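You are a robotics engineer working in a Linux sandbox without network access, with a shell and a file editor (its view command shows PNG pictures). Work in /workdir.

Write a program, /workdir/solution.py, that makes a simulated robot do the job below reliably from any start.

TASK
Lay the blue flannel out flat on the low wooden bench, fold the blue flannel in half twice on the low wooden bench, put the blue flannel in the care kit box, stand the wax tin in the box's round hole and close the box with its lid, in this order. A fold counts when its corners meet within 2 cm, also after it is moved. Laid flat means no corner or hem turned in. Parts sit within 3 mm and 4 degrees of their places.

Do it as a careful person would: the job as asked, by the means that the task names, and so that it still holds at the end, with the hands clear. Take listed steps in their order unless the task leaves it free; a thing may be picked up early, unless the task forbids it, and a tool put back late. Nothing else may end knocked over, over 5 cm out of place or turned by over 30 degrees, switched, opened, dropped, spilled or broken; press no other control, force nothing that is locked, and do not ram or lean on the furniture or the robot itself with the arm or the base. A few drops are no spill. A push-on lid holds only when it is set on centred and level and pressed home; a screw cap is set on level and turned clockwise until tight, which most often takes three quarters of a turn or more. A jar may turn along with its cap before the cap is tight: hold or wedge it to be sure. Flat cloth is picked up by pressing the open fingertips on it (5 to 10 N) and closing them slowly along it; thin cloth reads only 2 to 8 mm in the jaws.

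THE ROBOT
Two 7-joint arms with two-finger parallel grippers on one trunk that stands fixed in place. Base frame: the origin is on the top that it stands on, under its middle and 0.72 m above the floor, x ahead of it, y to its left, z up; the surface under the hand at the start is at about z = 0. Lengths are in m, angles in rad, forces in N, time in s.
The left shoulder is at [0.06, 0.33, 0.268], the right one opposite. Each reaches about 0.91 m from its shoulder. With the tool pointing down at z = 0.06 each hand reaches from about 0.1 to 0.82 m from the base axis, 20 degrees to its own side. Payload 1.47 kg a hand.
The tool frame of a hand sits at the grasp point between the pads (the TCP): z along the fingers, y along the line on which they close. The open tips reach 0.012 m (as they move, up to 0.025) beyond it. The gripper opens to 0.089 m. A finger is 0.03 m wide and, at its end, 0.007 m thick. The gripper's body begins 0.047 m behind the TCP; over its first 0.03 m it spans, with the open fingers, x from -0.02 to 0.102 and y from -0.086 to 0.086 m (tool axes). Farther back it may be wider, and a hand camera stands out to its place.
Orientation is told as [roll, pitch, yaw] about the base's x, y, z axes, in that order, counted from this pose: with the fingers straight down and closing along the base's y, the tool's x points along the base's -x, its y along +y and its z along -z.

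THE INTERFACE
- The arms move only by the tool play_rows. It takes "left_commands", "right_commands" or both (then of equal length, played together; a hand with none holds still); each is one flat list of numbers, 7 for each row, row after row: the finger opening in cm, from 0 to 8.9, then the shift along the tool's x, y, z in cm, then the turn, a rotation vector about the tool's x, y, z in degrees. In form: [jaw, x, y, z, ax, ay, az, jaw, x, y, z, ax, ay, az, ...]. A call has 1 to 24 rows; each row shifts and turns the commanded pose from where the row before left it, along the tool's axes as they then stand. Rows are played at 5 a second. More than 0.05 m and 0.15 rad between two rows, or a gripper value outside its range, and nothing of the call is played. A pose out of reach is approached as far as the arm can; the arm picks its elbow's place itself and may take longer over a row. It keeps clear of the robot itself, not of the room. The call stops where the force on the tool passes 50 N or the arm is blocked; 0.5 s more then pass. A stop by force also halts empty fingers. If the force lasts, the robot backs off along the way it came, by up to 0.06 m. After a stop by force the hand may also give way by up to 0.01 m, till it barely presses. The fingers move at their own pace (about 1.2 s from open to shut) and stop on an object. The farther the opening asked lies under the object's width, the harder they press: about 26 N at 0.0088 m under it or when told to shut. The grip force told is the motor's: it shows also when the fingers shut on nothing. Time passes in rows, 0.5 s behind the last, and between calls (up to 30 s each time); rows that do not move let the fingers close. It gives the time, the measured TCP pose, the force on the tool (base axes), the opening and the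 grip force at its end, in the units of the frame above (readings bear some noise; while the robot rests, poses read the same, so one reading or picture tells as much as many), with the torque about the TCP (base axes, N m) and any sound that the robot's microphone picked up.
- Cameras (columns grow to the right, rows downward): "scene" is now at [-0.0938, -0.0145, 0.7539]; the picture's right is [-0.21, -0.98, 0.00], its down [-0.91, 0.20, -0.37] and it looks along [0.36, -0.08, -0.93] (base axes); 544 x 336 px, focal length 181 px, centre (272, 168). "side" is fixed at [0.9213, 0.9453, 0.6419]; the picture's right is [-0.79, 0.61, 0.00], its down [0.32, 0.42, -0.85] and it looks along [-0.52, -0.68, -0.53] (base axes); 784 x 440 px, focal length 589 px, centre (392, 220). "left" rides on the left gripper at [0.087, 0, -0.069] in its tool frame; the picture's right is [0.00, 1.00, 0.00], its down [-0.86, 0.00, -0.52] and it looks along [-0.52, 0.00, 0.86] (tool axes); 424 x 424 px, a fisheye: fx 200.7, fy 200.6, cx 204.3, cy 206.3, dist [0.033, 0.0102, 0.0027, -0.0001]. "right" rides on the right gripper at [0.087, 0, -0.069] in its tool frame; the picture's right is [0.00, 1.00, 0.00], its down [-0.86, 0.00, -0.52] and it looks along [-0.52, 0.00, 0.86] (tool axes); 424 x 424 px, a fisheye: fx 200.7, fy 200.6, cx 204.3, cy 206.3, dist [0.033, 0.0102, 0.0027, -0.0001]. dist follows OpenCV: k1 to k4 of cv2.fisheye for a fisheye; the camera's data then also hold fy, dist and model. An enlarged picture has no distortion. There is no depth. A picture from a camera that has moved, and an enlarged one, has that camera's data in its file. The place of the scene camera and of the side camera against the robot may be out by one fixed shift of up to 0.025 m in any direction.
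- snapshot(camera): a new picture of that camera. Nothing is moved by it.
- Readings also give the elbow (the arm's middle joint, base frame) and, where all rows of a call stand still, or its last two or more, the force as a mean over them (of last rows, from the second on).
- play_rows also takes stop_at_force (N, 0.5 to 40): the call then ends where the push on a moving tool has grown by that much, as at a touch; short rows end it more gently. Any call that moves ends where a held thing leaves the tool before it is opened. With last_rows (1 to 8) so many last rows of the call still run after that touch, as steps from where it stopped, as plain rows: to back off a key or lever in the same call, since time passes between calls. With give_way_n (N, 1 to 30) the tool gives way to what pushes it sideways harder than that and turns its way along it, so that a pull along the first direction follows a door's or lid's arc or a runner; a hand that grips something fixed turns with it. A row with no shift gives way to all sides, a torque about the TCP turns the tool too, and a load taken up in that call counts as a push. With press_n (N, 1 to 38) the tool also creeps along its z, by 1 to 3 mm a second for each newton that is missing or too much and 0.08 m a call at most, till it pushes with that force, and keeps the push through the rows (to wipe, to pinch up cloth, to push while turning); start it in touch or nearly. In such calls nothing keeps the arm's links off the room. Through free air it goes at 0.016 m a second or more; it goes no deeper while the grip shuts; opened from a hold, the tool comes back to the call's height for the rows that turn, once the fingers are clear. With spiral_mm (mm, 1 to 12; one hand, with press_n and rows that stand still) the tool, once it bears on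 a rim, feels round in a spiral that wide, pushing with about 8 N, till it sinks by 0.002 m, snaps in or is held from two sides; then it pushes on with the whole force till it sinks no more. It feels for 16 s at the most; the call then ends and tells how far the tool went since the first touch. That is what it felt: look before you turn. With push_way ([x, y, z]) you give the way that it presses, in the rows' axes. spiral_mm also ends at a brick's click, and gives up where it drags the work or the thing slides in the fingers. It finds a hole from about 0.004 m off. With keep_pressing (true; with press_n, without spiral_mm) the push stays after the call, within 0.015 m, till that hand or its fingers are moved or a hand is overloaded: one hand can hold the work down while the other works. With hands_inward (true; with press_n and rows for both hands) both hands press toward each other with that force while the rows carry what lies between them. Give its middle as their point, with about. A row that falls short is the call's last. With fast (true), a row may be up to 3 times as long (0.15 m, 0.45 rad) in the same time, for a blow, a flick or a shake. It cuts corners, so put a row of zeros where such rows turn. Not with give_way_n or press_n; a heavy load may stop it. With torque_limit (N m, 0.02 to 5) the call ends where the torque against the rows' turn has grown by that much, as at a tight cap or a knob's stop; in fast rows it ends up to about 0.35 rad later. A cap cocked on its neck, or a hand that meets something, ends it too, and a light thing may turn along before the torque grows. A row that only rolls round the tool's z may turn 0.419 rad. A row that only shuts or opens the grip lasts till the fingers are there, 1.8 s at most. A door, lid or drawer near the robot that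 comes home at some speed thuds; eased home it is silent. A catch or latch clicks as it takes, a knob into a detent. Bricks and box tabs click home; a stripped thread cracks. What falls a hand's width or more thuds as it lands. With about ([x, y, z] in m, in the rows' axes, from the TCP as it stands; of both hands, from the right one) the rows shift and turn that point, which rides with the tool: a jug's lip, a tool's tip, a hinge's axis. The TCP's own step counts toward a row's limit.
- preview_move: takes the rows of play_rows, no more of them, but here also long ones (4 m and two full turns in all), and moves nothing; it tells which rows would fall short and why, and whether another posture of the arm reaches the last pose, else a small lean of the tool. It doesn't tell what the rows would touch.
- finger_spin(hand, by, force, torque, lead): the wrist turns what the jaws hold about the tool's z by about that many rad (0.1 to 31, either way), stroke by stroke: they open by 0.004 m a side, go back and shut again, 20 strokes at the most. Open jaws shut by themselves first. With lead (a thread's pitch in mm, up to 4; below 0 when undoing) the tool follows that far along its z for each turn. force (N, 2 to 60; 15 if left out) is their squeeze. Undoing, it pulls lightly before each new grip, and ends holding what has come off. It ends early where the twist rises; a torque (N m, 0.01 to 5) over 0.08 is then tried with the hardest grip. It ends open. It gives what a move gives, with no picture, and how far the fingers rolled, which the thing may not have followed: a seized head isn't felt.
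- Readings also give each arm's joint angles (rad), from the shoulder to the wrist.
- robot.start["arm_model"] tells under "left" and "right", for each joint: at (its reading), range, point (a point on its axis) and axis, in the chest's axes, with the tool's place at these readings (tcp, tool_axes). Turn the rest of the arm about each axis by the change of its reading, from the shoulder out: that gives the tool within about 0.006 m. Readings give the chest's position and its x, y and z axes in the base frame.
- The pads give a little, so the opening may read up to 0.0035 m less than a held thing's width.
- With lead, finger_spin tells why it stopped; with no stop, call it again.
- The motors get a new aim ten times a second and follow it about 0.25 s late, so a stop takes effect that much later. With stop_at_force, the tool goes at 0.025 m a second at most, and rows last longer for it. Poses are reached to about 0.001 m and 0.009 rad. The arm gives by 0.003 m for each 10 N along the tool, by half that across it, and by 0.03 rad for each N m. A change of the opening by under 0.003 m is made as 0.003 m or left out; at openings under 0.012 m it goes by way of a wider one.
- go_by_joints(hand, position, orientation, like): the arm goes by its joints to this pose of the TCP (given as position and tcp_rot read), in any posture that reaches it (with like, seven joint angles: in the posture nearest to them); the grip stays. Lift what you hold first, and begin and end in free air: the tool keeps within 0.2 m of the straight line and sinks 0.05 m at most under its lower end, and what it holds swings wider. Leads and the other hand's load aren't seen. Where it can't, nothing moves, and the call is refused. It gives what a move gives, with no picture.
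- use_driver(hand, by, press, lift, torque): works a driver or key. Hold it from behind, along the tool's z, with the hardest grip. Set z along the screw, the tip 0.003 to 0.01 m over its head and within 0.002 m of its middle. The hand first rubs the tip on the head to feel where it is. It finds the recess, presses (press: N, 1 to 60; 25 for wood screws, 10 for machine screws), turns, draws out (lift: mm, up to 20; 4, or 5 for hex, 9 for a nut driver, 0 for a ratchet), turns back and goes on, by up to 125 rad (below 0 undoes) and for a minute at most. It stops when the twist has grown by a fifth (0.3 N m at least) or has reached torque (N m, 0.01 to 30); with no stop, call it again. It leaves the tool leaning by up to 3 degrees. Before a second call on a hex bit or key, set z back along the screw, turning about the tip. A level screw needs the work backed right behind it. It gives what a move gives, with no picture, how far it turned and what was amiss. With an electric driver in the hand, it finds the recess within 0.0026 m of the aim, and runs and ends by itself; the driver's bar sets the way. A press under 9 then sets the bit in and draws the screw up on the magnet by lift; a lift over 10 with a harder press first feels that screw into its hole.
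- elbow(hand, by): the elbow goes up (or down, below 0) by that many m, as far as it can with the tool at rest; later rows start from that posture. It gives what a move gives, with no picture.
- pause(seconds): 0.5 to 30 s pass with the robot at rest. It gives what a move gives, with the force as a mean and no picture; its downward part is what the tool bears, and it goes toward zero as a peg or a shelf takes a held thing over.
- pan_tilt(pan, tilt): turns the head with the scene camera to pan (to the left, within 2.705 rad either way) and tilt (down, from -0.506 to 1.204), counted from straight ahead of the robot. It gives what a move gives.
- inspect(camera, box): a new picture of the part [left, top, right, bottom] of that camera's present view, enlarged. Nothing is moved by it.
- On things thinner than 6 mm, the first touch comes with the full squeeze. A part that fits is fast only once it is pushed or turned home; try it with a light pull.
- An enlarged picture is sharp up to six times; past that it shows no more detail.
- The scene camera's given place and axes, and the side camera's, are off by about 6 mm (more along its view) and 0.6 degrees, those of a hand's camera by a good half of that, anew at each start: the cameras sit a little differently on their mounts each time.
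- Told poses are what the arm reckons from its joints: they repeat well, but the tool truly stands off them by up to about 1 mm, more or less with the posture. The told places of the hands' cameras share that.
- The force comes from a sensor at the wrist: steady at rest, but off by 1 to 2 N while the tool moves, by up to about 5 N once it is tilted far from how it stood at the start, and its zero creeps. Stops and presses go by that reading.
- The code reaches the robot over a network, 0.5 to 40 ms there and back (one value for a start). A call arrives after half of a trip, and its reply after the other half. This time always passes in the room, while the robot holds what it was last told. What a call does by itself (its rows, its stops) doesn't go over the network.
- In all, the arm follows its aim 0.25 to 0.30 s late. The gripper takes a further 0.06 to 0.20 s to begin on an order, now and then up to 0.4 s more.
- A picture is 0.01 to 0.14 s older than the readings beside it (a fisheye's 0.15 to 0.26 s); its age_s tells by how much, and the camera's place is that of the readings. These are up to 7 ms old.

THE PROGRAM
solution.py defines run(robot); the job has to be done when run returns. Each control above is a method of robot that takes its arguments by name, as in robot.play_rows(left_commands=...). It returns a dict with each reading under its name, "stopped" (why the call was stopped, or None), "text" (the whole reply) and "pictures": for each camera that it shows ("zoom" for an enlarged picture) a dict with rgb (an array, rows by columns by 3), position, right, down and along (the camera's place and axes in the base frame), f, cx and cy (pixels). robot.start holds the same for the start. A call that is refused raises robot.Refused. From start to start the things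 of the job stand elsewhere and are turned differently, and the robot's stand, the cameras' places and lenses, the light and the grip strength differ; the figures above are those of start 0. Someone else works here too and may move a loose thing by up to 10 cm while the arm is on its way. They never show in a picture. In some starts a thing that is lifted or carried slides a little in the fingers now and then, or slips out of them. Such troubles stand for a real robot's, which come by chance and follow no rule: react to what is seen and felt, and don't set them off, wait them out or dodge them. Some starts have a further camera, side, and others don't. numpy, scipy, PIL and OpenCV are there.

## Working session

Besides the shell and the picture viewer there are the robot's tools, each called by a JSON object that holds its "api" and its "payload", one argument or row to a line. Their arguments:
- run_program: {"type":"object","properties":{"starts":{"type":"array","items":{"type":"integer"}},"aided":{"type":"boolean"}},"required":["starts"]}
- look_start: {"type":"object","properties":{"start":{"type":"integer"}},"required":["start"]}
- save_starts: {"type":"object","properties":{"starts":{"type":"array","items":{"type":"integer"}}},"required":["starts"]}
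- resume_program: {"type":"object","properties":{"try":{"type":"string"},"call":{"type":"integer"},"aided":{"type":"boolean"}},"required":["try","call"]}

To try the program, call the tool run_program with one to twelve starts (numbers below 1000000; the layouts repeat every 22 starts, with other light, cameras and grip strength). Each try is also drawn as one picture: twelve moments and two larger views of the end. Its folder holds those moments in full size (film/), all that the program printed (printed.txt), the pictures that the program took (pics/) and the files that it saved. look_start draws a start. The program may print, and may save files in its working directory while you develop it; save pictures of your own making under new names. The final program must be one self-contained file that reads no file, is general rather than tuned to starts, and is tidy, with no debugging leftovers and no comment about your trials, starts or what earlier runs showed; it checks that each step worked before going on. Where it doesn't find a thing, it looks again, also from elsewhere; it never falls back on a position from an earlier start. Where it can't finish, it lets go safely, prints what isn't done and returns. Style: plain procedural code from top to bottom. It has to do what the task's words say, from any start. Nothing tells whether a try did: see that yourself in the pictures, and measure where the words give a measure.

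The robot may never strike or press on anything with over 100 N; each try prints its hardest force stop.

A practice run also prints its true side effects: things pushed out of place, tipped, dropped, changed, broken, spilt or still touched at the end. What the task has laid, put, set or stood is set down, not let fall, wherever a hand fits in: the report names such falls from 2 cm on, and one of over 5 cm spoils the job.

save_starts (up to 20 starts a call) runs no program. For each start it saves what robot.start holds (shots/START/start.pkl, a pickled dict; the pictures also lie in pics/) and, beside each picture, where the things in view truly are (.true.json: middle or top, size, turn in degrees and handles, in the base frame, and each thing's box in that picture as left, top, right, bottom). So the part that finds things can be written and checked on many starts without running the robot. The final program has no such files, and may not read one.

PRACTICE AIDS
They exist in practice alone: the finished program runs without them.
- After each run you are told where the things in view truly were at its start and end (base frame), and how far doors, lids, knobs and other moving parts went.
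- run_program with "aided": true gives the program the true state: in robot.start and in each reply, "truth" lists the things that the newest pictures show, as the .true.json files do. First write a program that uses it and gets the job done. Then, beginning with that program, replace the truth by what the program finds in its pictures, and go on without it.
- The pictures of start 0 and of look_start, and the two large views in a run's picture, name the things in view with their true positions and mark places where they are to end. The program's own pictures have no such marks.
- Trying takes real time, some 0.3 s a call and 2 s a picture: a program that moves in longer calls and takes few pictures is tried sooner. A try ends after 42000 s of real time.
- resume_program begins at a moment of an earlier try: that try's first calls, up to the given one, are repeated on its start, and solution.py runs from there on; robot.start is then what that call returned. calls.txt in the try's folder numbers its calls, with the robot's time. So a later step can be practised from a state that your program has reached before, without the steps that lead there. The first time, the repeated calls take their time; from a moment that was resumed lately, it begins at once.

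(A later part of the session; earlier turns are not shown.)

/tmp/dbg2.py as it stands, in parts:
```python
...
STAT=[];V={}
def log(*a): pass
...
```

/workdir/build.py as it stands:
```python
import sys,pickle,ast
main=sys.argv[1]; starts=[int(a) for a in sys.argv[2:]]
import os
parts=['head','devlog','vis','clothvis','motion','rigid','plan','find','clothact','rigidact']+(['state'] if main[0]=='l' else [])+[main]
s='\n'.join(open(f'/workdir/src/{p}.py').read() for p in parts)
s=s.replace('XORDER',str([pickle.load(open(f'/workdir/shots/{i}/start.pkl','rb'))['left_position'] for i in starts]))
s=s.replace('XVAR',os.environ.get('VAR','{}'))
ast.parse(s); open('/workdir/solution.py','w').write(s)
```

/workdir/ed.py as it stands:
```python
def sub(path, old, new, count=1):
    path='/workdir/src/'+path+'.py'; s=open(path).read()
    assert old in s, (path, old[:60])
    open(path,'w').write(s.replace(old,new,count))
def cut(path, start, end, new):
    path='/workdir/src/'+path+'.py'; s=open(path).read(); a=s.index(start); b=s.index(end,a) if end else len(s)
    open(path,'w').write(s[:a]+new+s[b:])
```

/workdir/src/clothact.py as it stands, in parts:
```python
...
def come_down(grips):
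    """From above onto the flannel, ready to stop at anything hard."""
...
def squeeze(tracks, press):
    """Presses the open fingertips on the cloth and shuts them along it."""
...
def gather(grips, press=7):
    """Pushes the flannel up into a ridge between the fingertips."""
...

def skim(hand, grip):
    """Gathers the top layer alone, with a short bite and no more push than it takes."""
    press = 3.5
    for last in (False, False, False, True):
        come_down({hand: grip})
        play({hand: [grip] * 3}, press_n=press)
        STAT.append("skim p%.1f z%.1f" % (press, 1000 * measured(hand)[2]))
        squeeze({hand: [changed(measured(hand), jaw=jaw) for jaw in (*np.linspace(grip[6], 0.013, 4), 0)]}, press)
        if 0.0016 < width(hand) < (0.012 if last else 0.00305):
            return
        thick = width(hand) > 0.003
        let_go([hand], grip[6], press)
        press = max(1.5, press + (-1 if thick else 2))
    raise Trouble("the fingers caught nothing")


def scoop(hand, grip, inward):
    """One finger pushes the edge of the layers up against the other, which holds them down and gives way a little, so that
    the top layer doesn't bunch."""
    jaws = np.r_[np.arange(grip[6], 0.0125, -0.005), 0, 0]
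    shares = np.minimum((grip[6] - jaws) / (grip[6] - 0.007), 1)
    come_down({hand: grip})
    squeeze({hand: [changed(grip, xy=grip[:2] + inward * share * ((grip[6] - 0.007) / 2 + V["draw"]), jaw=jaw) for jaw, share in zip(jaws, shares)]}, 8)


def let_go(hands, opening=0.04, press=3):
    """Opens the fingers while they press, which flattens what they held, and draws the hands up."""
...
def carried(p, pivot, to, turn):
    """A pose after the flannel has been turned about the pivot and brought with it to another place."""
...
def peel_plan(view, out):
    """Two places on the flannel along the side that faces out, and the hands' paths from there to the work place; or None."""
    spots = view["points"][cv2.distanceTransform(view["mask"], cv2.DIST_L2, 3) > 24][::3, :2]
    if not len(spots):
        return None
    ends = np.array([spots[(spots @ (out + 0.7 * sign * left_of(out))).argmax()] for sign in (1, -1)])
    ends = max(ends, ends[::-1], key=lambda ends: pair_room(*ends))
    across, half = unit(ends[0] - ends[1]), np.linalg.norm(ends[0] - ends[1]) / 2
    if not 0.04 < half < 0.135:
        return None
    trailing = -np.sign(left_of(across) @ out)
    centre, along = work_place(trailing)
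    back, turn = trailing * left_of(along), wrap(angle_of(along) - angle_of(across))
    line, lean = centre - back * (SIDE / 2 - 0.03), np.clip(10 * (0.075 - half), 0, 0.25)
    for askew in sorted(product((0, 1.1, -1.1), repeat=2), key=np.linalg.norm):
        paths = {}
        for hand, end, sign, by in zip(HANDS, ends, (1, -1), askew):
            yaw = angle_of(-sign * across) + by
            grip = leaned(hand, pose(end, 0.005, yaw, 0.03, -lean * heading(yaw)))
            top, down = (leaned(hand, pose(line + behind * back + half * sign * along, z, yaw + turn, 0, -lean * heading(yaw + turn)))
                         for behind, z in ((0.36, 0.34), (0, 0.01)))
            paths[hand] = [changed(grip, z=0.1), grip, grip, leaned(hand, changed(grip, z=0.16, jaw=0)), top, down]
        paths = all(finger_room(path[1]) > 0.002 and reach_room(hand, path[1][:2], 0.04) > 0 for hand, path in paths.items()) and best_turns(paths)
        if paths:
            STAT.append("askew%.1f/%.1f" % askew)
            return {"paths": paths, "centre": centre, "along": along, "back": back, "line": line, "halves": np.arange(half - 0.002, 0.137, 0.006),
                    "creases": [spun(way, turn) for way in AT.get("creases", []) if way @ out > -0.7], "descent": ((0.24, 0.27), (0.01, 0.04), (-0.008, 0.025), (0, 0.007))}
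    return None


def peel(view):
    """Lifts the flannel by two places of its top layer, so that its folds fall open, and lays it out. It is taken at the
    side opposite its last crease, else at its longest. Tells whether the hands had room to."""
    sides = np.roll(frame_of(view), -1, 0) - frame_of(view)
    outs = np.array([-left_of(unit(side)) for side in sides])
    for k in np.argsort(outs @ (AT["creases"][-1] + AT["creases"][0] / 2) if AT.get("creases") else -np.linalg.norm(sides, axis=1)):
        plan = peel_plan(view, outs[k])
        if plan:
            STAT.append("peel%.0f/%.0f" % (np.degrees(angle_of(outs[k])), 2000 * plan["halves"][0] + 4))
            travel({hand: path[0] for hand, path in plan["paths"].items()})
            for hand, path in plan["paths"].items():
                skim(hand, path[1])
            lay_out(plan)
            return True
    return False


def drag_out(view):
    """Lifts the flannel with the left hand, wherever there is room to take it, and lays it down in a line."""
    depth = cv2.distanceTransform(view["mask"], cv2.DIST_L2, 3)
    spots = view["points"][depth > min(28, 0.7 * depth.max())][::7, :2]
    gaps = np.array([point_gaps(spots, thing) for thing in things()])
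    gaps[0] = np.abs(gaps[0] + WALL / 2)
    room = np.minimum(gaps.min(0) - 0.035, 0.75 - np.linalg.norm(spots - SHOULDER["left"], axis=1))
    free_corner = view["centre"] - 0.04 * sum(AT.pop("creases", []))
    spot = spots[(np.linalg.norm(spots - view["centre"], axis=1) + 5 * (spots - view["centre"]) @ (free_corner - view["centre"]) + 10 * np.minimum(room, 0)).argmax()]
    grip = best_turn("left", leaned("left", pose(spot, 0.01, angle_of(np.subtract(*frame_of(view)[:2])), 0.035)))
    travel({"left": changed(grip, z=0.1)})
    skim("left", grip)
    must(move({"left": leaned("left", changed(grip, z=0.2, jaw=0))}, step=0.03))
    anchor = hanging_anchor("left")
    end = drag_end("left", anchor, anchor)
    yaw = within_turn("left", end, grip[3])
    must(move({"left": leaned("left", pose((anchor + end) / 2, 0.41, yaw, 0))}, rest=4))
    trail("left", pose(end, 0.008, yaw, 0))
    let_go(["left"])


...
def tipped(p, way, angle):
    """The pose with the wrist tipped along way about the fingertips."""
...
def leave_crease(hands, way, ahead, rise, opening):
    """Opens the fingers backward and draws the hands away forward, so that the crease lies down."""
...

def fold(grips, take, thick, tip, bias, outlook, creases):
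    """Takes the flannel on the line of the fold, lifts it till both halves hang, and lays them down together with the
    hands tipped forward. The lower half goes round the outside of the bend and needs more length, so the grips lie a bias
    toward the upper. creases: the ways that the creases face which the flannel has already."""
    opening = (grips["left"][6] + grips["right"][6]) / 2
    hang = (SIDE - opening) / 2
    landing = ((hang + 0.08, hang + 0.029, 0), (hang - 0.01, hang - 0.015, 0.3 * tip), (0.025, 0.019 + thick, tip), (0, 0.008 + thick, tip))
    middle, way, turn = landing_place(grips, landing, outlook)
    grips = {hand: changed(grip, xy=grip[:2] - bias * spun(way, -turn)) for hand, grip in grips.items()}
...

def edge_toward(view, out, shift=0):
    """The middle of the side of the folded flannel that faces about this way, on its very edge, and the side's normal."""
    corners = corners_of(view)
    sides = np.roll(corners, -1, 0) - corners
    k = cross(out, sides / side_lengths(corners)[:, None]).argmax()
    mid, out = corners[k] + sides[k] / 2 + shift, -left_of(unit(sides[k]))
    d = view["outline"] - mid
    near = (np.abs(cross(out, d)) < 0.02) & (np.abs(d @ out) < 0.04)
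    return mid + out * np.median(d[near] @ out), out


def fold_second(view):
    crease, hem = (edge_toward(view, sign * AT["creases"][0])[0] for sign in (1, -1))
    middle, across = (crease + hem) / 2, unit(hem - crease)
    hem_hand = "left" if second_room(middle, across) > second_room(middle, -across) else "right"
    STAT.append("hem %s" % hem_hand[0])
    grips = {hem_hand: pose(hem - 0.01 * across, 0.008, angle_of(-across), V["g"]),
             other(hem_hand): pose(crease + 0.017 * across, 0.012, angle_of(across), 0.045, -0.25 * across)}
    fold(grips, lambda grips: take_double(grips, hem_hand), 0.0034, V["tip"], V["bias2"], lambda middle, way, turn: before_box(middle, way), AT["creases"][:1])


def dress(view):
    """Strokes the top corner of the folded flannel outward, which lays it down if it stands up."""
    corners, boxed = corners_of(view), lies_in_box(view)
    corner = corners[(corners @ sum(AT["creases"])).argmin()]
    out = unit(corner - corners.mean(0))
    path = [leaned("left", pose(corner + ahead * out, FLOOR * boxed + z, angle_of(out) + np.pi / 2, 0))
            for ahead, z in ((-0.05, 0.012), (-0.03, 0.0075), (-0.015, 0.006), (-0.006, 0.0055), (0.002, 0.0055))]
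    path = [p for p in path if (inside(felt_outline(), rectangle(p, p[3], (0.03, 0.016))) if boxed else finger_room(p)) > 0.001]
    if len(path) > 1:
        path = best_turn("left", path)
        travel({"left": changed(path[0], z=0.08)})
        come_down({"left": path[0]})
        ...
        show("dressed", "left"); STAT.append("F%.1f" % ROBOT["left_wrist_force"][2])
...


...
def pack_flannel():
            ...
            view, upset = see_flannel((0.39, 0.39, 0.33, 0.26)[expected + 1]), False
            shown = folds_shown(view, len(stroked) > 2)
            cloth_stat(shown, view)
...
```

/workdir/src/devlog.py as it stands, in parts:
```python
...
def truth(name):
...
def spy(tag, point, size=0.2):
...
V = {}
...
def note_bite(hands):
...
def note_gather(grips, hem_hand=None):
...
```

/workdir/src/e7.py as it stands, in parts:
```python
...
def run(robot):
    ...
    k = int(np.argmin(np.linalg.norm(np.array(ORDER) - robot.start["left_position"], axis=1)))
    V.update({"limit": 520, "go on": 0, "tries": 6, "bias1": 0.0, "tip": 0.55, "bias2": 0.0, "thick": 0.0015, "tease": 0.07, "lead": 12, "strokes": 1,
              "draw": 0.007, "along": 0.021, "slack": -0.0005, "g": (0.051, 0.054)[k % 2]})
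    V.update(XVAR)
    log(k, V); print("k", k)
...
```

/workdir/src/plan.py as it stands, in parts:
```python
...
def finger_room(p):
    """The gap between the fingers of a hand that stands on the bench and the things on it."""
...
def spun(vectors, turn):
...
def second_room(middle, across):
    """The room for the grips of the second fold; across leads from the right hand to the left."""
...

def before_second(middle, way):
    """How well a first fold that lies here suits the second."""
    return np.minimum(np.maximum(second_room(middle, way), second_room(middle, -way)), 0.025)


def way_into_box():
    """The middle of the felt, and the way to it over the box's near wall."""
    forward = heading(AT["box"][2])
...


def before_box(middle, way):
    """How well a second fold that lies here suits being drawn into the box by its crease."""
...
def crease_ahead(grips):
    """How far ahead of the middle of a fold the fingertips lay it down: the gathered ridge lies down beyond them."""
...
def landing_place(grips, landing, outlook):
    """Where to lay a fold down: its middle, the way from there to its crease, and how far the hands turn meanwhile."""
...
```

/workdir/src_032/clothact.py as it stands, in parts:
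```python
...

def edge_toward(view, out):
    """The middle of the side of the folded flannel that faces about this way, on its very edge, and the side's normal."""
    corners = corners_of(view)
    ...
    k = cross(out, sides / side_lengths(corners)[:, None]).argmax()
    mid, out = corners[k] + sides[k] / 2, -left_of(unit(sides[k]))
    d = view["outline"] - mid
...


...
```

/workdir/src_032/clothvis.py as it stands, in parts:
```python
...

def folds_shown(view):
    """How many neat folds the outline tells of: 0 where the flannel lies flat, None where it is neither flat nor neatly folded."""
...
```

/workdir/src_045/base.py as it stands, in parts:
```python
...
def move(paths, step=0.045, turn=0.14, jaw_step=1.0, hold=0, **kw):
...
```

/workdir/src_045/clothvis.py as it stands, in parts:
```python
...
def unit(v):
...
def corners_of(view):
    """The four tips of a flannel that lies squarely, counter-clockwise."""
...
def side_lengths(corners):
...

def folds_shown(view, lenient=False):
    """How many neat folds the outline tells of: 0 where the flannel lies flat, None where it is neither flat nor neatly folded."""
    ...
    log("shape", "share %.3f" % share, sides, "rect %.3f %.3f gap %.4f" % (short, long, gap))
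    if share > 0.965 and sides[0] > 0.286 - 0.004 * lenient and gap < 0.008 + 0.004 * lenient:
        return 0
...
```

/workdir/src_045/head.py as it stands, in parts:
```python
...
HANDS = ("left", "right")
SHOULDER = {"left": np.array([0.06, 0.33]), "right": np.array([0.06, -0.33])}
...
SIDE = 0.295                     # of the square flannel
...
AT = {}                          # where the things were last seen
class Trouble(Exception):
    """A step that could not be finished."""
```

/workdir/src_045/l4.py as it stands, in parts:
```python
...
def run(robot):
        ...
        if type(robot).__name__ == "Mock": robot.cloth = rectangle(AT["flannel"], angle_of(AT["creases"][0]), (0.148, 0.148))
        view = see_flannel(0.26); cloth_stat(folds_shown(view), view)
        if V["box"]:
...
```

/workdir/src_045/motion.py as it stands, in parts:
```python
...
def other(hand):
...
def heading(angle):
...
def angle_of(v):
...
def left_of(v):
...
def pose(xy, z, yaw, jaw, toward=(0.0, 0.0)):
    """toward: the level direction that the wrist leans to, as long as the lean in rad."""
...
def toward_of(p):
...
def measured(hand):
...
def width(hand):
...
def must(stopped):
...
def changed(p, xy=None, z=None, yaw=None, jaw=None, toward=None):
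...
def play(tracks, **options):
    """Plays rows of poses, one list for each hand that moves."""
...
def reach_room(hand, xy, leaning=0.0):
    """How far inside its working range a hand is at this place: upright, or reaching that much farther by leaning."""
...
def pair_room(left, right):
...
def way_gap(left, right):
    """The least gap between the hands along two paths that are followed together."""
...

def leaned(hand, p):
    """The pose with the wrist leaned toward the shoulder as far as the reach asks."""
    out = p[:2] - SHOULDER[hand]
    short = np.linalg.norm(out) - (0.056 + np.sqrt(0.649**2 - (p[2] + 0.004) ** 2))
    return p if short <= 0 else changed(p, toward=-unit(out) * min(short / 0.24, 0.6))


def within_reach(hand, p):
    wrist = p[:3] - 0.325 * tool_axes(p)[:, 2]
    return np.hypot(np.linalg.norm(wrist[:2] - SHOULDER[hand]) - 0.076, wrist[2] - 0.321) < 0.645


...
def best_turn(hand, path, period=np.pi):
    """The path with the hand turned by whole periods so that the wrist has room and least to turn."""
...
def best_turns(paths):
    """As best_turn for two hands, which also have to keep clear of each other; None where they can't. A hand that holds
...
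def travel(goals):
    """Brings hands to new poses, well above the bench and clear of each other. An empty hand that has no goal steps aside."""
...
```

```bash
cd /workdir; cat st.sh; cat mock.py | head -150
```

```text
#!/bin/bash
# usage: st.sh NNN [width]
for d in $(ls -d runs/$1_start* | sort -t t -k3 -n); do echo "== ${d#*_}"; sed -n '/STAT/,$p' $d/log.txt | grep -v '^ *$' | grep -v STAT | sed 's/sNone/s-/; s/!! the flannel would not lie as it should/LIMIT/; s/drag0 / /g; s/pair//g' | cut -c1-${2:-230}; done
"""Kinematic stand-in for the robot with a crude renderer: lets all code paths run and checks row limits."""
import sys,pickle,numpy as np,glob,json,os,cv2
from scipy.spatial.transform import Rotation as Rot
R0=np.diag([-1.,1,-1])
rng=np.random.default_rng(0)
TEX=1+0.12*cv2.GaussianBlur(rng.normal(size=(1600,1600)),(0,0),2)*5
def H(a): return np.array([np.cos(a),np.sin(a)])
def rect(c,yaw,a,b): u,v=H(yaw)*a/2,H(yaw+np.pi/2)*b/2; return np.array([u+v,v-u,-u-v,u-v])+c[:2]
class Mock:
    class Refused(Exception): pass
    def __init__(s,i):
        s.start=pickle.load(open(f'/workdir/shots/{i}/start.pkl','rb')); th={}
        for f in glob.glob(f'/workdir/shots/{i}/pics/*.true.json'):
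            for t in json.load(open(f))['things']: th[t['name']]=t
        s.r={k:v for k,v in s.start.items() if k!='pictures'}
        s.box=np.r_[np.array(th['care kit box inside']['top'][:2])+[-.0248,.0248],np.pi/4,0]
        s.lid=np.r_[th['maple box lid']['centre'][:2],np.radians(th['maple box lid']['yaw']),0]; s.tin=np.r_[th['red wax tin']['centre'][:2],0,0]
        oc=np.array(th['blue flannel']['own_corners'])[:,:2]; d=oc[2]-oc[3]; n=np.array([d[1],-d[0]])/np.linalg.norm(d)*0.13
        s.cloth=np.array([oc[3]+n,oc[2]+n,oc[2],oc[3]]); s.own=None; s.held=None; s.cam=s.start['pictures']['left']; s.tell(); s.start['truth']=s.r['truth']; s.start['pictures']={}
    def tell(s):
        oc=np.c_[s.cloth if s.own is None else s.own,[0]*4]
        s.r['truth']=[dict(name='blue flannel',own_corners=oc.tolist(),centre=[*s.cloth.mean(0),0],top_z=.01,lies_open=.99)]+[dict(name=n,centre=[*p[:2],p[3]],yaw=np.degrees(p[2]),tilt=0) for n,p in(('care kit box',s.box),('maple box lid',s.lid),('red wax tin',s.tin))]
    def pose(s,h): return np.array(s.r[h+'_position']),Rot.from_euler('xyz',s.r[h+'_tcp_rot']).as_matrix()@R0
    def play_rows(s,fast=False,**k):
        s.r['stopped']=None
        for h in('left','right'):
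            if h+'_commands' not in k: continue
            rows=np.array(k[h+'_commands']).reshape(-1,7); assert len(rows)<=24
            p,R=s.pose(h); q=list(s.r[h+'_joint angles']); sh=np.array([.06,.33 if h=='left' else -.33]); q[2]=0
            for r in rows:
                m=3 if fast else 1
                assert np.linalg.norm(r[1:4])<=5*m and np.radians(np.linalg.norm(r[4:]))<=.15*m and 0<=r[0]<=8.9,r
                a0=np.arctan2(*(p[:2]-sh)[::-1]); dp=R@r[1:4]/100; p=p+dp;R=R@Rot.from_rotvec(r[4:],degrees=True).as_matrix()
                q[6]+=(-np.radians(r[6])-(np.arctan2(*(p[:2]-sh)[::-1])-a0))*(1 if h=='left' else -1)
                w=p-0.0*R[:,2]-0.3*R[:,2]; d=np.linalg.norm([np.linalg.norm(w[:2]-sh)-0.076,w[2]-0.321])
                if d>0.655 or abs(q[6])>3.05: print('  !! out of range',h,p.round(3),round(d,3),round(q[6],2))
                if h=='left':
                    if s.held is not None: s.held+=[dp[0],dp[1],-np.radians(r[6]),dp[2]]
                    if r[0]>0.1: s.held=None
                    elif s.held is None:
                        for t in(s.tin,s.lid):
                            if np.linalg.norm(t[:2]-p[:2])<.01 and p[2]<t[3]+.05: s.held=t
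            if k.get('stop_at_force') in (3,4) and h=='left':
                dz=(0.053 if s.held is s.lid else 0.018 if s.held is s.tin else 0.048 if s.lid[3]>0.02 else 0.037)+0.025-p[2]; p=p+[0,0,dz]
                if s.held is not None: s.held[3]+=dz
            if k.get('press_n') and p[2]<0.04: p[2]=0.0263
            s.r[h+'_position']=list(p);s.r[h+'_tcp_rot']=list(Rot.from_matrix(R@R0).as_euler('xyz'));s.r[h+'_joint angles']=q
            s.r[h+'_grip_width']=max(rows[-1,0]/100,.004 if (k.get('press_n') or 9)>6 else .0025) if s.held is None or h=='right' else (.051 if s.held is s.tin else .02);s.r[h+'_grasp_force']=25
        s.r['clock']+=len(rows)*.2+.5
        return dict(s.r,pictures={})
    def go_by_joints(s,hand,position,orientation,like):
        p0,R0_=s.pose(hand); s.r['stopped']=None; s.r[hand+'_joint angles']=list(like); s.r[hand+'_position']=list(position); s.r[hand+'_tcp_rot']=list(orientation); s.r['clock']+=1.5
        p,R=s.pose(hand); sh=np.array([.06,.33 if hand=='left' else -.33]); w=p-0.3*R[:,2]; d=np.linalg.norm([np.linalg.norm(w[:2]-sh)-0.076,w[2]-0.321])
        if d>0.655 or abs(like[6])>3.05: print('  !! joints out of range',hand,p.round(3),round(d,3),round(like[6],2))
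        if hand=='left' and s.held is not None: s.held+=[*(p-p0)[:2],np.arctan2(R[1,0],R[0,0])-np.arctan2(R0_[1,0],R0_[0,0]),(p-p0)[2]]
        return dict(s.r,pictures={})
    def pause(s,seconds): return dict(s.r,pictures={})
    def camera(s,h):
        p,R=s.pose(h); al=np.array([-.52,0,.854]); return dict(s.cam,position=p+R@[.087,0,-.069],right=R[:,1],along=R@al,down=R@np.cross(al,[0,1,0]))
    def render(s,c):
        eye,d=s.g['rays'](c,np.stack(np.meshgrid(np.arange(424.),np.arange(424.)),-1),np.zeros(6)); d[...,2]=np.minimum(d[...,2],-1e-3)
        at=lambda z:(eye+d*((z-eye[2])/d[...,2:]))[...,:2]
        def loc(p,z): q=at(z+p[3])-p[:2]; return q@H(p[2]),q@H(p[2]+np.pi/2)
        ij=((at(0)+.5)*1000).astype(int)%1600; im=TEX[ij[...,0],ij[...,1]][...,None]*np.array([160,120,90.])
        u,v=loc(s.box,.005); ins=(abs(u)<.106)&(abs(v)<.141); im[ins]=(65,80,65); im[ins&(v>.065)]=(130,75,55)
        u,v=loc(s.box,.015); im[(abs(u)<.106)&(abs(v-.103)<.038)&(np.hypot(u,v-.1)>.027)]=(225,185,115)
        q=at(.002); e=np.roll(s.cloth,-1,0)-s.cloth; cr=np.array([e[k,0]*(q[...,1]-s.cloth[k,1])-e[k,1]*(q[...,0]-s.cloth[k,0]) for k in range(4)])
        im[(cr>0).all(0)|(cr<0).all(0)]=(70,120,190)
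        for z in np.linspace(0.005,.044,12):
            u,v=loc(s.box,z); o=np.maximum(abs(u)-.106,abs(v)-.141); im[(o<0)&(o>-.006)]=(130,75,55)
        u,v=loc(s.tin,.032); im[np.hypot(u,v)<.026]=(150,140,135); im[np.hypot(u,v)<.0205]=(110,100,97)
        u,v=loc(s.lid,.01); im[(abs(u)<.106)&(abs(v)<.141)]=(225,185,115)
        u,v=loc(s.lid,.025); im[np.hypot(u,v)<.01]=(170,120,20)
        s.tell(); return dict(c,rgb=np.clip(cv2.GaussianBlur(im,(0,0),.7),0,255).astype(np.uint8))
    def snapshot(s,camera): p=s.render(s.camera(camera)); return dict(s.r,pictures={camera:p})
    def inspect(s,camera,box):
        assert min(box)>=0 and max(box)<=424,box
        c=s.camera(camera); _,d=s.g['rays'](c,np.array([[(box[0]+box[2])/2,(box[1]+box[3])/2]]),np.zeros(6)); al=d[0]; ri=np.cross(c['down'],al); ri/=np.linalg.norm(ri)
        p=s.render(dict(position=c['position'],along=al,right=ri,down=np.cross(al,ri),f=212/np.tan((box[2]-box[0])/400),cx=212,cy=212)); return dict(s.r,pictures={'zoom':p})
def hook(g,m):
    def after(name,f):
        o=g[name]
        def w(*a,**k): r=o(*a,**k); f(r,*a); m.tell(); return r
        g[name]=w
    AT=g['AT']; ang=g['angle_of']
    def sp(r,plan): m.own=None; m.cloth=rect(plan['centre'],ang(plan['along']),.296,.28)
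    def st(r,*a): m.cloth=rect(m.cloth.mean(0),ang(m.cloth[0]-m.cloth[1]),.296,.296); m.cloth[[1,3]]+=(m.cloth.mean(0)-m.cloth[[1,3]])*.02;m.cloth[[0,2]]-=(m.cloth.mean(0)-m.cloth[[0,2]])*.02
    def fo(r,grips,take,*a): m.cloth=rect(AT["flannel"],ang(AT["creases"][-1]),.148,.296 if len(AT["creases"])==1 else .15); m.own=m.cloth[[1,2,2,1]] if len(AT["creases"])==1 else None
    def bo(r,*a): m.cloth=rect(m.box[:2]+.035*H(-np.pi/4),m.box[2],.15,.15)
    after('lay_out',sp); after('fold',fo); after('into_box',bo); after('smooth',st)
    o=g['second_corner']
    def sc(first,corner,near,bite):
        p=corner['point']; d=(near-p)/np.linalg.norm(near-p); n=np.array([-d[1],d[0]])*(1-2*corner['side'])*.12
        m.cloth=np.array([p,p+.26*d,p+.26*d+n,p+n]); m.tell(); return o(first,corner,near,bite)
    g['second_corner']=sc
if __name__=='__main__':
    for i in sys.argv[1:]:
        os.makedirs('/tmp/mock'+i,exist_ok=True);os.chdir('/tmp/mock'+i)
        if os.path.exists('log.txt'): os.remove('log.txt')
        g={};exec(compile(open('/workdir/solution.py').read(),'/workdir/solution.py','exec'),g);m=Mock(int(i));m.g=g;hook(g,m);g['run'](m);print(i,*g['STAT'])
```

```bash
cd /workdir; grep -n "def take_double" -A16 src_044/clothact.py; grep -n "def fold_second" -A12 src_044/clothact.py; grep -n "def gather" -A12 src_044/clothact.py; cat f2err.py; cat /tmp/dbg2.py
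```

```text
470:def take_double(grips, hem_hand):
471-    """Gathers both layers; a bite that is too thin holds only one, and one that is too thick is wedged and won't hold."""
472-    inward = unit(grips[other(hem_hand)][:2] - grips[hem_hand][:2])
473-    for deeper, press, least in ((0.007, 11, 0.0031), (0.007, 14, 0.0031), (0.002, 14, 0.0026)):
474-        tried = {**grips, hem_hand: changed(grips[hem_hand], xy=grips[hem_hand][:2] + deeper * inward)}
475-        STAT.append("\n   in%.0f p%.0f" % (1000 * deeper + 3, press))
476-        gather(tried, press)
477-        note_gather(tried, hem_hand)
478-        if least < width(hem_hand) < 0.0075 and width(other(hem_hand)) > 0.0018:
479-            return
480-        let_go(HANDS, 0.045, 7)
481-    raise Trouble("the fingers got a poor bite")
482-
483-
484-def fold_first(view):
485-    """What a side lacks in length is curled up at the hem that the hands held, so its true middle lies toward that hem."""
486-    corners = corners_of(view)
510:def fold_second(view):
511-    crease, hem = (edge_toward(view, sign * AT["creases"][0])[0] for sign in (1, -1))
512-    middle, across = (crease + hem) / 2, unit(hem - crease)
513-    hem_hand = "left" if second_room(middle, across) > second_room(middle, -across) else "right"
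514-    STAT.append("hem %s" % hem_hand[0])
515-    grips = {hem_hand: pose(hem - 0.003 * across, 0.008, angle_of(-across), 0.045),
516-             other(hem_hand): pose(crease + 0.017 * across, 0.012, angle_of(across), 0.045, -0.25 * across)}
517-    fold(grips, lambda grips: take_double(grips, hem_hand), 0.0034, V["tip"], V["bias2"], lambda middle, way, turn: before_box(middle, way), AT["creases"][:1])
518-
519-
520-def into_box(view):
521-    """Takes the folded flannel by its last crease and draws it low over the box's near wall onto the felt."""
522-    crease, out = edge_toward(view, AT["creases"][1])
37:def gather(grips, press=7):
38-    """Pushes the flannel up into a ridge between the fingertips."""
39-    come_down({hand: with_opening(grip, grip[6]) for hand, grip in grips.items()})
40-    rows = round(max(grip[6] for grip in grips.values()) / 0.01)
41-    squeeze({hand: [with_opening(grip, jaw) for jaw in (*np.linspace(grip[6], 0.013, rows), 0)] for hand, grip in levelled(grips, 7).items()}, press)
42-
43-
44-def skim(grip, press):
45-    """Gathers the top layer with a light touch; tells whether the left hand got that alone."""
46-    come_down({"left": grip})
47-    play({"left": [grip] * 5}, press_n=press)
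48-    STAT.append("skim p%.1f g%.0f z%.1f" % (press, 1000 * grip[6], 1000 * measured("left")[2]))
49-    squeeze({"left": [changed(measured("left"), jaw=jaw) for jaw in (*np.arange(grip[6], 0.0125, -0.006), 0)]}, press)
# signed corner places after second folds: f2err.py NNN...
exec(open('/workdir/dev.py').read())
import re,ast
for r in sys.argv[1:]:
 for d in sorted(glob.glob(f'runs/{r}_start*'),key=lambda d:int(d.split('start')[1])):
    prev=None; way=None; V=''
    for l in open(d+'/log.txt'):
        if "'bias2'" in l: V=re.search(r"'bias2': [\d.]+",l)[0]
        m=re.search(r'landing \[.*\] way (-?\d+)',l)
        if m: way=heading(np.radians(float(m[1])))
        if 'shape' in l: shape=l.split('shape')[1].strip()
        m=re.search(r'(seen \w+|fold landed|box landed|scoop lifted) true (\[\[.*\]\])',l)
        if not m: continue
        oc=np.array(ast.literal_eval(m[2]))
        if np.linalg.norm(oc[:,None]-oc[None],axis=-1).max()<.07 and way is not None:
            q=oc[:,:2]-oc[:,:2].mean(0)
            w=way if oc[:,0].mean()<.55 else heading(np.pi/4)
            print(d[5:],V[9:],l[1:7],m[1][:11].ljust(11),' '.join('%d:(%3.0f %3.0f z%2.0f)'%(k,-1000*q[k]@w,1000*q[k]@left_of(w),1000*oc[k,2]) for k in range(4)),'max %.0f'%(1000*np.linalg.norm(oc[:,None]-oc[None],axis=-1).max()), shape[-32:] if 'seen' in m[1] else '')
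import sys,os,re
os.chdir('/workdir')
exec(open('/workdir/dev.py').read())
for f in ('find','clothact'): exec(open(f'/workdir/src/{f}.py').read())
STAT=[];V={}
def log(*a): pass
def setup(d,t):
    ev=events(d); e=[e for e in ev if e['tag']=='zoom' and abs(e['clock']-t)<2][0]
    allt={}
    for x in ev:
        if x['clock']<=e['clock']:
            for th in x['truth'] or []: allt[th['name']]=th
    for n,k in (('box','care kit box'),('lid','maple box lid'),('tin','red wax tin')):
        th=allt[k]; AT[n]=np.r_[th['centre'][:2],np.radians(th['yaw']),0,0,0]
    global measured
    measured=lambda h:e['pose'][h]
    ROBOT.update(left_grip_width=.08,right_grip_width=.08)
    return cloth_view(evpic(e),np.array(allt['blue flannel']['centre'][:2]))
if __name__=='__main__':
  o=best_turns
  def bt(paths):
    r=o(paths)
    gaps=[round(way_gap(paths['left'][k:k+2],paths['right'][k:k+2])*1000) for k in range(5)]
    wr=[round(float(max(wrist_room(h,turned(paths[h],2*n*np.pi)) for n in range(-3,3))),2) for h in HANDS]
    print('    ',bool(r),gaps,wr,'apart',np.linalg.norm(paths['left'][1][:2]-paths['right'][1][:2]).round(3), 'across',np.degrees(angle_of(paths['left'][1][:2]-paths['right'][1][:2])).round())
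    return r
  best_turns=bt
  for d,t,way in (('runs/046_start0',248,8),('runs/046_start23',260,3),('runs/045_start21',375,6),('runs/046_start22',294,3)):
    view=setup(d,t); print(d,view['centre'])
    sides=np.roll(frame_of(view),-1,0)-frame_of(view); outs=np.array([-left_of(unit(s)) for s in sides])
    k=(outs@heading(np.radians(way))).argmin(); print(np.degrees(angle_of(outs[k])),bool(peel_plan(view,outs[k])))
```

```bash
cd /workdir; cp -r src src_046; cat > /tmp/p1.py <<'EOF'
from ed import *
cut('motion','def leaned(hand, p):','def within_reach','''def leaned(hand, p):
    """The pose with the wrist leaned toward the shoulder as far as the reach asks."""
    out = p[:2] - SHOULDER[hand]
    short = np.linalg.norm(out) - (0.056 + np.sqrt(0.649**2 - (p[2] + 0.004) ** 2))
    lacking = min(short / 0.24, 0.6) + toward_of(p) @ unit(out)
    return p if short <= 0 else changed(p, toward=toward_of(p) - unit(out) * max(lacking, 0))


''')
cut('clothact','def skim(hand, grip):','def scoop','''def skim(hand, grip, most):
    """Gathers the top of the flannel alone, with a short bite and no more push than it takes."""
    press = 3.5
    for shift, thickest in ((0, most), (0.005, most), (-0.004, most), (0.002, 0.012)):
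        tried = changed(grip, xy=grip[:2] + shift * left_of(heading(grip[3])))
        come_down({hand: tried})
        play({hand: [tried] * 3}, press_n=press)
        STAT.append("skim p%.1f z%.1f" % (press, 1000 * measured(hand)[2]))
        squeeze({hand: [changed(measured(hand), jaw=jaw) for jaw in (*np.linspace(grip[6], 0.013, 4), 0)]}, press)
        if 0.00195 < width(hand) < thickest:
            return
        thick = width(hand) > most
        let_go([hand], grip[6], press)
        press += -0.5 if thick else 1
    raise Trouble("the fingers caught nothing")


''')
sub('clothact','pose(end, 0.005, yaw, 0.03, -lean','pose(end, 0.005, yaw, 0.035, -lean')
sub('clothact','''            for hand, path in plan["paths"].items():
                skim(hand, path[1])''','''            for hand, path in plan["paths"].items():
                skim(hand, path[1], 0.0052 if len(AT.get("creases", [])) == 2 else 0.00305)''')
sub('clothact','skim("left", grip)','skim("left", grip, 0.00305)')
cut('clothact','def fold(grips, take','def edge_toward','''def fold_plan(grips, thick, tip, outlook):
    """The hands' paths for a fold: they take the flannel on the line of the fold, lift it till both halves hang, and lay
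    them down together, tipped forward. The half that faces along the way comes to lie underneath."""
    hang = (SIDE - grips["left"][6]) / 2
    landing = ((hang + 0.08, hang + 0.029, 0), (hang - 0.01, hang - 0.015, 0.3 * tip), (0.025, 0.019 + thick, tip), (0, 0.008 + thick, tip))
    middle, way, turn = landing_place(grips, landing, outlook)
    pivot, crease, paths = (grips["left"][:2] + grips["right"][:2]) / 2, middle + crease_ahead(grips) * way, {}
    share = next((share for share in (1, 0.8, 0.6, 0.4, 0.2) if all(
        within_reach(hand, tipped(carried(grip, pivot, crease + 0.035 * way, turn), way, share * tip)) for hand, grip in grips.items())), 0)
    STAT.append("way%.0f turn%.0f tip%.2f" % (np.degrees(angle_of(way)), np.degrees(turn), share * tip))
    for hand, grip in grips.items():
        down = [tipped(changed(carried(grip, pivot, crease - behind * way, turn), z=z, jaw=0), way, share * angle) for behind, z, angle in landing]
        top = changed(grip, z=down[0][2], jaw=0)
        paths[hand] = np.array([grip, top, carried(top, pivot, (pivot + crease - landing[0][0] * way) / 2, turn / 2)] + down)
    paths = best_turns(paths)
    if paths is None:
        raise Trouble("the hands have no room to fold")
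    log("fold paths", paths, way_gap(paths["left"], paths["right"]))
    return {"paths": paths, "pivot": pivot, "middle": middle, "way": way, "turn": turn}


def fold(plan, take, creases):
    """creases: the ways that the creases face which the flannel has already."""
    paths = plan["paths"]
    travel({hand: changed(path[0], z=0.1) for hand, path in paths.items()})
    take({hand: path[0] for hand, path in paths.items()})
    for hand, path in paths.items():
        inward = unit(plan["pivot"] - path[0, :2])
        path[:, :2] += spun(inward * ((measured(hand) - path[0])[:2] @ inward - 0.0005), path[:, 3] - path[0, 3])
    spy("fold pinched", np.r_[plan["pivot"], 0.02], 0.17)
    AT["flannel"], AT["creases"] = plan["middle"], [spun(known, plan["turn"]) for known in creases] + [plan["way"]]
    must(move({hand: path[1:4] for hand, path in paths.items()}, step=0.025, rest=2))
    note_bite(paths)
    must(move({hand: path[4:] for hand, path in paths.items()}, step=0.02))
    spy("fold landed", np.r_[plan["middle"], 0.01], 0.18)
    leave_crease(HANDS, plan["way"], 0.0355, 0.006, 0.036)


def take_single(grips):
    gather(grips)
    note_gather(grips)
    if not all(0.0015 < width(hand) < 0.006 and measured(hand)[2] < 0.0032 for hand in HANDS):
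        let_go(HANDS, grips["left"][6], 7)
        raise Trouble("the fingers got a poor bite")


def take_double(grips, hem_hand):
    """Gathers both layers; a bite that is too thin holds only one, and one that is too thick is wedged and won't hold."""
    inward = unit(grips[other(hem_hand)][:2] - grips[hem_hand][:2])
    for deeper, press, least in ((0, 11, 0.0033), (0.004, 14, 0.0033), (0.002, 14, 0.0026)):
        tried = {**grips, hem_hand: changed(grips[hem_hand], xy=grips[hem_hand][:2] + deeper * inward)}
        STAT.append("\\n   in%.0f p%.0f" % (1000 * (deeper + V["in"]), press))
        gather(tried, press)
        note_gather(tried, hem_hand)
        if least < width(hem_hand) < 0.009 and 0.0018 < width(other(hem_hand)) < 0.009:
            return
        let_go(HANDS, 0.045, 7)
    raise Trouble("the fingers got a poor bite")


def score_hem(mid, out):
    """Gathers the middle of a hem and lets it go: under another layer, a hem only rises into the fingers where it has been creased."""
    hand = max(HANDS, key=lambda hand: reach_room(hand, mid))
    choices = [best_turn(hand, leaned(hand, pose(mid - inset * out, 0.007, angle_of(out), 0.045))) for inset in (V["score in"], 0.012, 0.02, 0.028)]
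    grip = max(choices, key=lambda grip: min(finger_room(grip), 0.004))
    travel({hand: changed(grip, z=0.1)})
    STAT.append("score")
    gather({hand: grip})
    let_go([hand], V["open"], 7)
    spy("scored", np.r_[mid, 0.01], 0.18)
    hem_stat(out)


def fold_first(view):
    """What a side lacks in length is curled up at the hem that the hands held, so its true middle lies toward that hem."""
    corners, held = corners_of(view), AT.get("hem", np.zeros(2))
    sides = (np.roll(corners, -1, 0) - corners) / side_lengths(corners)[:, None]
    curled = np.clip(SIDE + 0.0015 - side_lengths(corners), 0, 0.01) * (sides @ held)
    mids = (corners + np.roll(corners, -1, 0) + curled[:, None] * sides) / 2
    k = max(range(4), key=lambda k: pair_room(mids[k], mids[k - 2]))
    along, grips = unit(mids[k] - mids[k - 2]), {}
    for hand, mid, sign in zip(HANDS, (mids[k], mids[k - 2]), (1, -1)):
        choices = [pose(mid - sign * inset * along, 0.007, angle_of(along), 0.045) for inset in (0.012, 0.02, 0.028, 0.036)]
        grips[hand] = max(choices, key=lambda grip: min(finger_room(grip), 0.006))
    plan = fold_plan(grips, 0.0015, 0.35, lambda middle, way, turn: before_second(middle, way) - 0.015 * (spun(way, -turn) @ held > 0.5))
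    if spun(plan["way"], -plan["turn"]) @ held > 0.5: STAT.append("UNDER")
    score_hem(*edge_toward(view, spun(plan["way"], -plan["turn"])))
    fold(plan, take_single, [])


''')
cut('clothact','    grips = {hem_hand: pose(hem - 0.01','def dress','''    grips = {hem_hand: pose(hem - V["in"] * across, 0.008, angle_of(-across), 0.045),
             other(hem_hand): pose(crease + 0.017 * across, 0.012, angle_of(across), 0.045, -0.25 * across)}
    plan = fold_plan(grips, 0.0034, 0.55, lambda middle, way, turn: before_box(middle, way))
    fold(plan, lambda grips: take_double(grips, hem_hand), AT["creases"][:1])


''')
sub('clothact','''def edge_toward(view, out, shift=0):
    """The middle of the side of the folded flannel that''','''def edge_toward(view, out):
    """The middle of the side of the flannel that''')
sub('clothact','sides[k] / 2 + shift,','sides[k] / 2,')
cut('plan','def before_second','def way_into_box','''def before_second(middle, way):
    """How well a first fold that lies here suits the second, which is to face the box."""
    aside = way @ left_of(way_into_box()[1])
    return np.minimum(np.maximum(second_room(middle, way), second_room(middle, -way)), 0.025) + 0.03 * np.abs(aside) - 0.0025 * aside


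''')
open('/workdir/src/devlog.py','a').write('''
def hem_stat(out):
    t = truth("blue flannel")
    if t:
        oc = np.array(t["own_corners"])
        d = np.linalg.norm(oc - np.roll(oc, -1, 0), axis=1)
        STAT.append("hem" + str((1000 * d).round().astype(int)) + " z%.0f" % (1000 * t["top_z"]))
''')
EOF
PYTHONPATH=. python3 /tmp/p1.py; python3 /tmp/dbg2.py 2>&1 | cut -c1-150 | tail -40; for r in 043 044 045 046; do grep -h -A1 "shape" runs/${r}_start*/log.txt | awk '/shape/{s=$0} /seen 0/{print s}' | sed 's/.*shape//' ; done | awk '{gsub(/[\[\]]/,""); if ($3<0.286 || $NF>0.008) print "LEN", $0; else n++} END{print n}'
```

```text
runs/046_start0 [0.3555 0.0498]
     False [37, 37, 37, 19, 37] [0.49, -0.65] apart 0.091 across 108.0
     True [30, 30, 30, 15, 30] [0.49, 0.86] apart 0.091 across 108.0
-167.80473541009815 True
runs/046_start23 [0.3911 0.0896]
     False [36, 36, 36, 22, 33] [0.97, -0.65] apart 0.09 across 98.0
     True [28, 28, 28, 18, 28] [0.97, 0.87] apart 0.09 across 98.0
-180.0 True
runs/045_start21 [0.4361 0.0212]
     False [33, 33, 33, 18, 32] [0.83, -0.69] apart 0.087 across 100.0
     True [26, 26, 26, 13, 26] [0.83, 0.83] apart 0.087 across 100.0
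-173.79467771447187 True
runs/046_start22 [0.3595 0.054 ]
     False [39, 39, 39, 30, 38] [0.97, -0.65] apart 0.093 across 92.0
     True [31, 31, 31, 24, 31] [0.97, 0.86] apart 0.093 across 92.0
176.11239899647617 True
LEN  share 0.997 0.2859 0.2931 0.2932 0.2958 rect 0.299 0.302 gap 0.0027
LEN  share 0.996 0.2895 0.2897 0.2938 0.2961 rect 0.297 0.299 gap 0.0084
LEN  share 1.001 0.2851 0.292  0.2941 0.2972 rect 0.299 0.300 gap 0.0038
LEN  share 0.981 0.2846 0.2885 0.2924 0.2953 rect 0.296 0.306 gap 0.0052
107
```

```bash
cd /workdir; cat > /tmp/p2.py <<'EOF'
from ed import *
cut('e7','    V.update({"limit"','    V.update(XVAR)','''    V.update({"limit": 260, "go on": 0, "tries": 6, "thick": 0.0015, "tease": 0.07, "lead": 12, "draw": 0.007, "along": 0.021,
              "score in": 0.008, "open": (0.045, 0.06)[k % 2], "in": (0.003, 0.008)[k // 2 % 2]})
''')
sub('clothvis','def folds_shown(view, lenient=False):','def folds_shown(view):')
sub('clothvis','sides[0] > 0.286 - 0.004 * lenient and gap < 0.008 + 0.004 * lenient','sides[0] > 0.2845 and gap < 0.008')
sub('clothact','folds_shown(view, len(stroked) > 2)','folds_shown(view)')
EOF
PYTHONPATH=. python3 /tmp/p2.py; sed -i "s/def fo(r,grips,take,\*a)/def fo(r,*a)/" mock.py; python3 build.py e7 1 2 3 4 5 8 9 10 11 12 13 16; (python3 mock.py 1 > /tmp/m1.txt 2>&1 &  python3 mock.py 10 > /tmp/m2.txt 2>&1; wait); cat /tmp/m1.txt /tmp/m2.txt | cut -c1-260
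```

```text
k 0
real 29
1 @17
 
 19s sNone a0.29 [130 130 194 194] o0.99 z10: pair(l2* r3)drag58 (60,60)z1.3 l4.0 pair(l0* r1)drag0 (60,60)z1.3 r4.0 span267 
 73s sNone a0.96 D0/0 [280 280 296 296] o0.99 z10: hem0 296 l0:39/r1:39 
 87s s0 a1.01 D17/17 [296 296 296 296] o0.99 z10: diag 31 in45 pull9.8 
 101s s0 a1.01 D17/16 [296 296 296 296] o0.99 z10: diag 31 in45 pull9.6 
 115s s0 a1.01 D17/16 [296 296 296 296] o0.99 z10: diag 31 in45 pull9.6 
 129s s0 a1.02 D17/17 [296 296 296 296] o0.99 z10: way-51 turn-7 tip0.35 score l4.0 hem[296 296 296 296] z10 l4.0/r4.0 sym148,148,-148,-148 l4.0/r4.0 
 165s s1 a0.51 [0 0] o0.99 z10: hem l way-6 turn-45 tip0.55 
   in3 p11 l4.0/r4.0 sym-148,148,148,-148 l4.0/r4.0 
 190s s2 a0.26 [148 148 150 150] o0.99 z10: 0(-74 75 z0) 1(74 75 z0) 2(74 -75 z0) 3(-74 -75 z0) dress5 stop F0.0 
 201s s2 a0.26 [148 148 150 150] o0.99 z10: 0(-74 75 z0) 1(74 75 z0) 2(74 -75 z0) 3(-74 -75 z0) l4.0 l4.0 l4.0 
 221s s2 a0.24 [150 150 150 150] o0.99 z10: 0(-75 75 z0) 1(75 75 z0) 2(75 -75 z0) 3(-75 -75 z0) dress5 stop F0.0 
 232s s2 a0.24 [150 150 150 150] o0.99 z10: 0(-75 75 z0) 1(75 75 z0) 2(75 -75 z0) 3(-75 -75 z0) @234
 l51.0 held x0.4 z-13.0 s1.16/1.48 touch-0.0 top18.0 tin off1.4 @267
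 lid z10.4 t0.1 l20.0 held x-0.1 z0.1 a0.0 s1.00 touch0.0 lid z48.3 t0.1 top48.0 pressed48.0 @305

k 7
real 26
10 @17
 
 19s sNone a0.33 [130 130 216 216] o0.99 z10: pair(l2* r3)drag36 (60,60)z1.3 l4.0 (60,60)z1.3 r4.0 span267 
 63s sNone a0.96 D0/-0 [280 280 296 296] o0.99 z10: hem0 296 l0:39/r1:39 
 78s s0 a1.01 D17/17 [296 296 296 296] o0.99 z10: diag 31 in45 pull9.9 
 92s s0 a1.01 D17/16 [296 296 296 296] o0.99 z10: diag 31 in45 pull9.7 
 106s s0 a1.01 D17/17 [296 296 296 296] o0.99 z10: diag 31 in45 pull10.0 
 120s s0 a1.01 D17/17 [296 296 296 296] o0.99 z10: way-59 turn-15 tip0.35 score l4.0 hem[296 296 296 296] z10 l4.0/r4.0 sym148,148,-148,-148 l4.0/r4.0 
 156s s1 a0.51 [0 0] o0.99 z10: hem l way9 turn-22 tip0.55 
   in8 p11 l4.0/r4.0 sym-148,148,148,-148 l4.0/r4.0 
 180s s2 a0.26 [148 148 150 150] o0.99 z10: 0(-74 75 z0) 1(74 75 z0) 2(74 -75 z0) 3(-74 -75 z0) dress5 stop F-0.1 
 192s s2 a0.26 [148 148 150 150] o0.99 z10: 0(-74 75 z0) 1(74 75 z0) 2(74 -75 z0) 3(-74 -75 z0) l4.0 l4.0 l4.0 
 213s s2 a0.24 [150 150 150 150] o0.99 z10: 0(-75 75 z0) 1(75 75 z0) 2(75 -75 z0) 3(-75 -75 z0) dress5 stop F-0.1 
 224s s2 a0.24 [150 150 150 150] o0.99 z10: 0(-75 75 z0) 1(75 75 z0) 2(75 -75 z0) 3(-75 -75 z0) @226
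 l51.0 held x0.4 z-13.0 s1.18/1.48 touch-0.0 top18.0 tin off1.4 @259
 lid z10.4 t0.1 l20.0 held x0.1 z0.2 a-0.0 s1.00 touch0.0 lid z48.3 t0.1 top48.0 pressed48.0 @296
```

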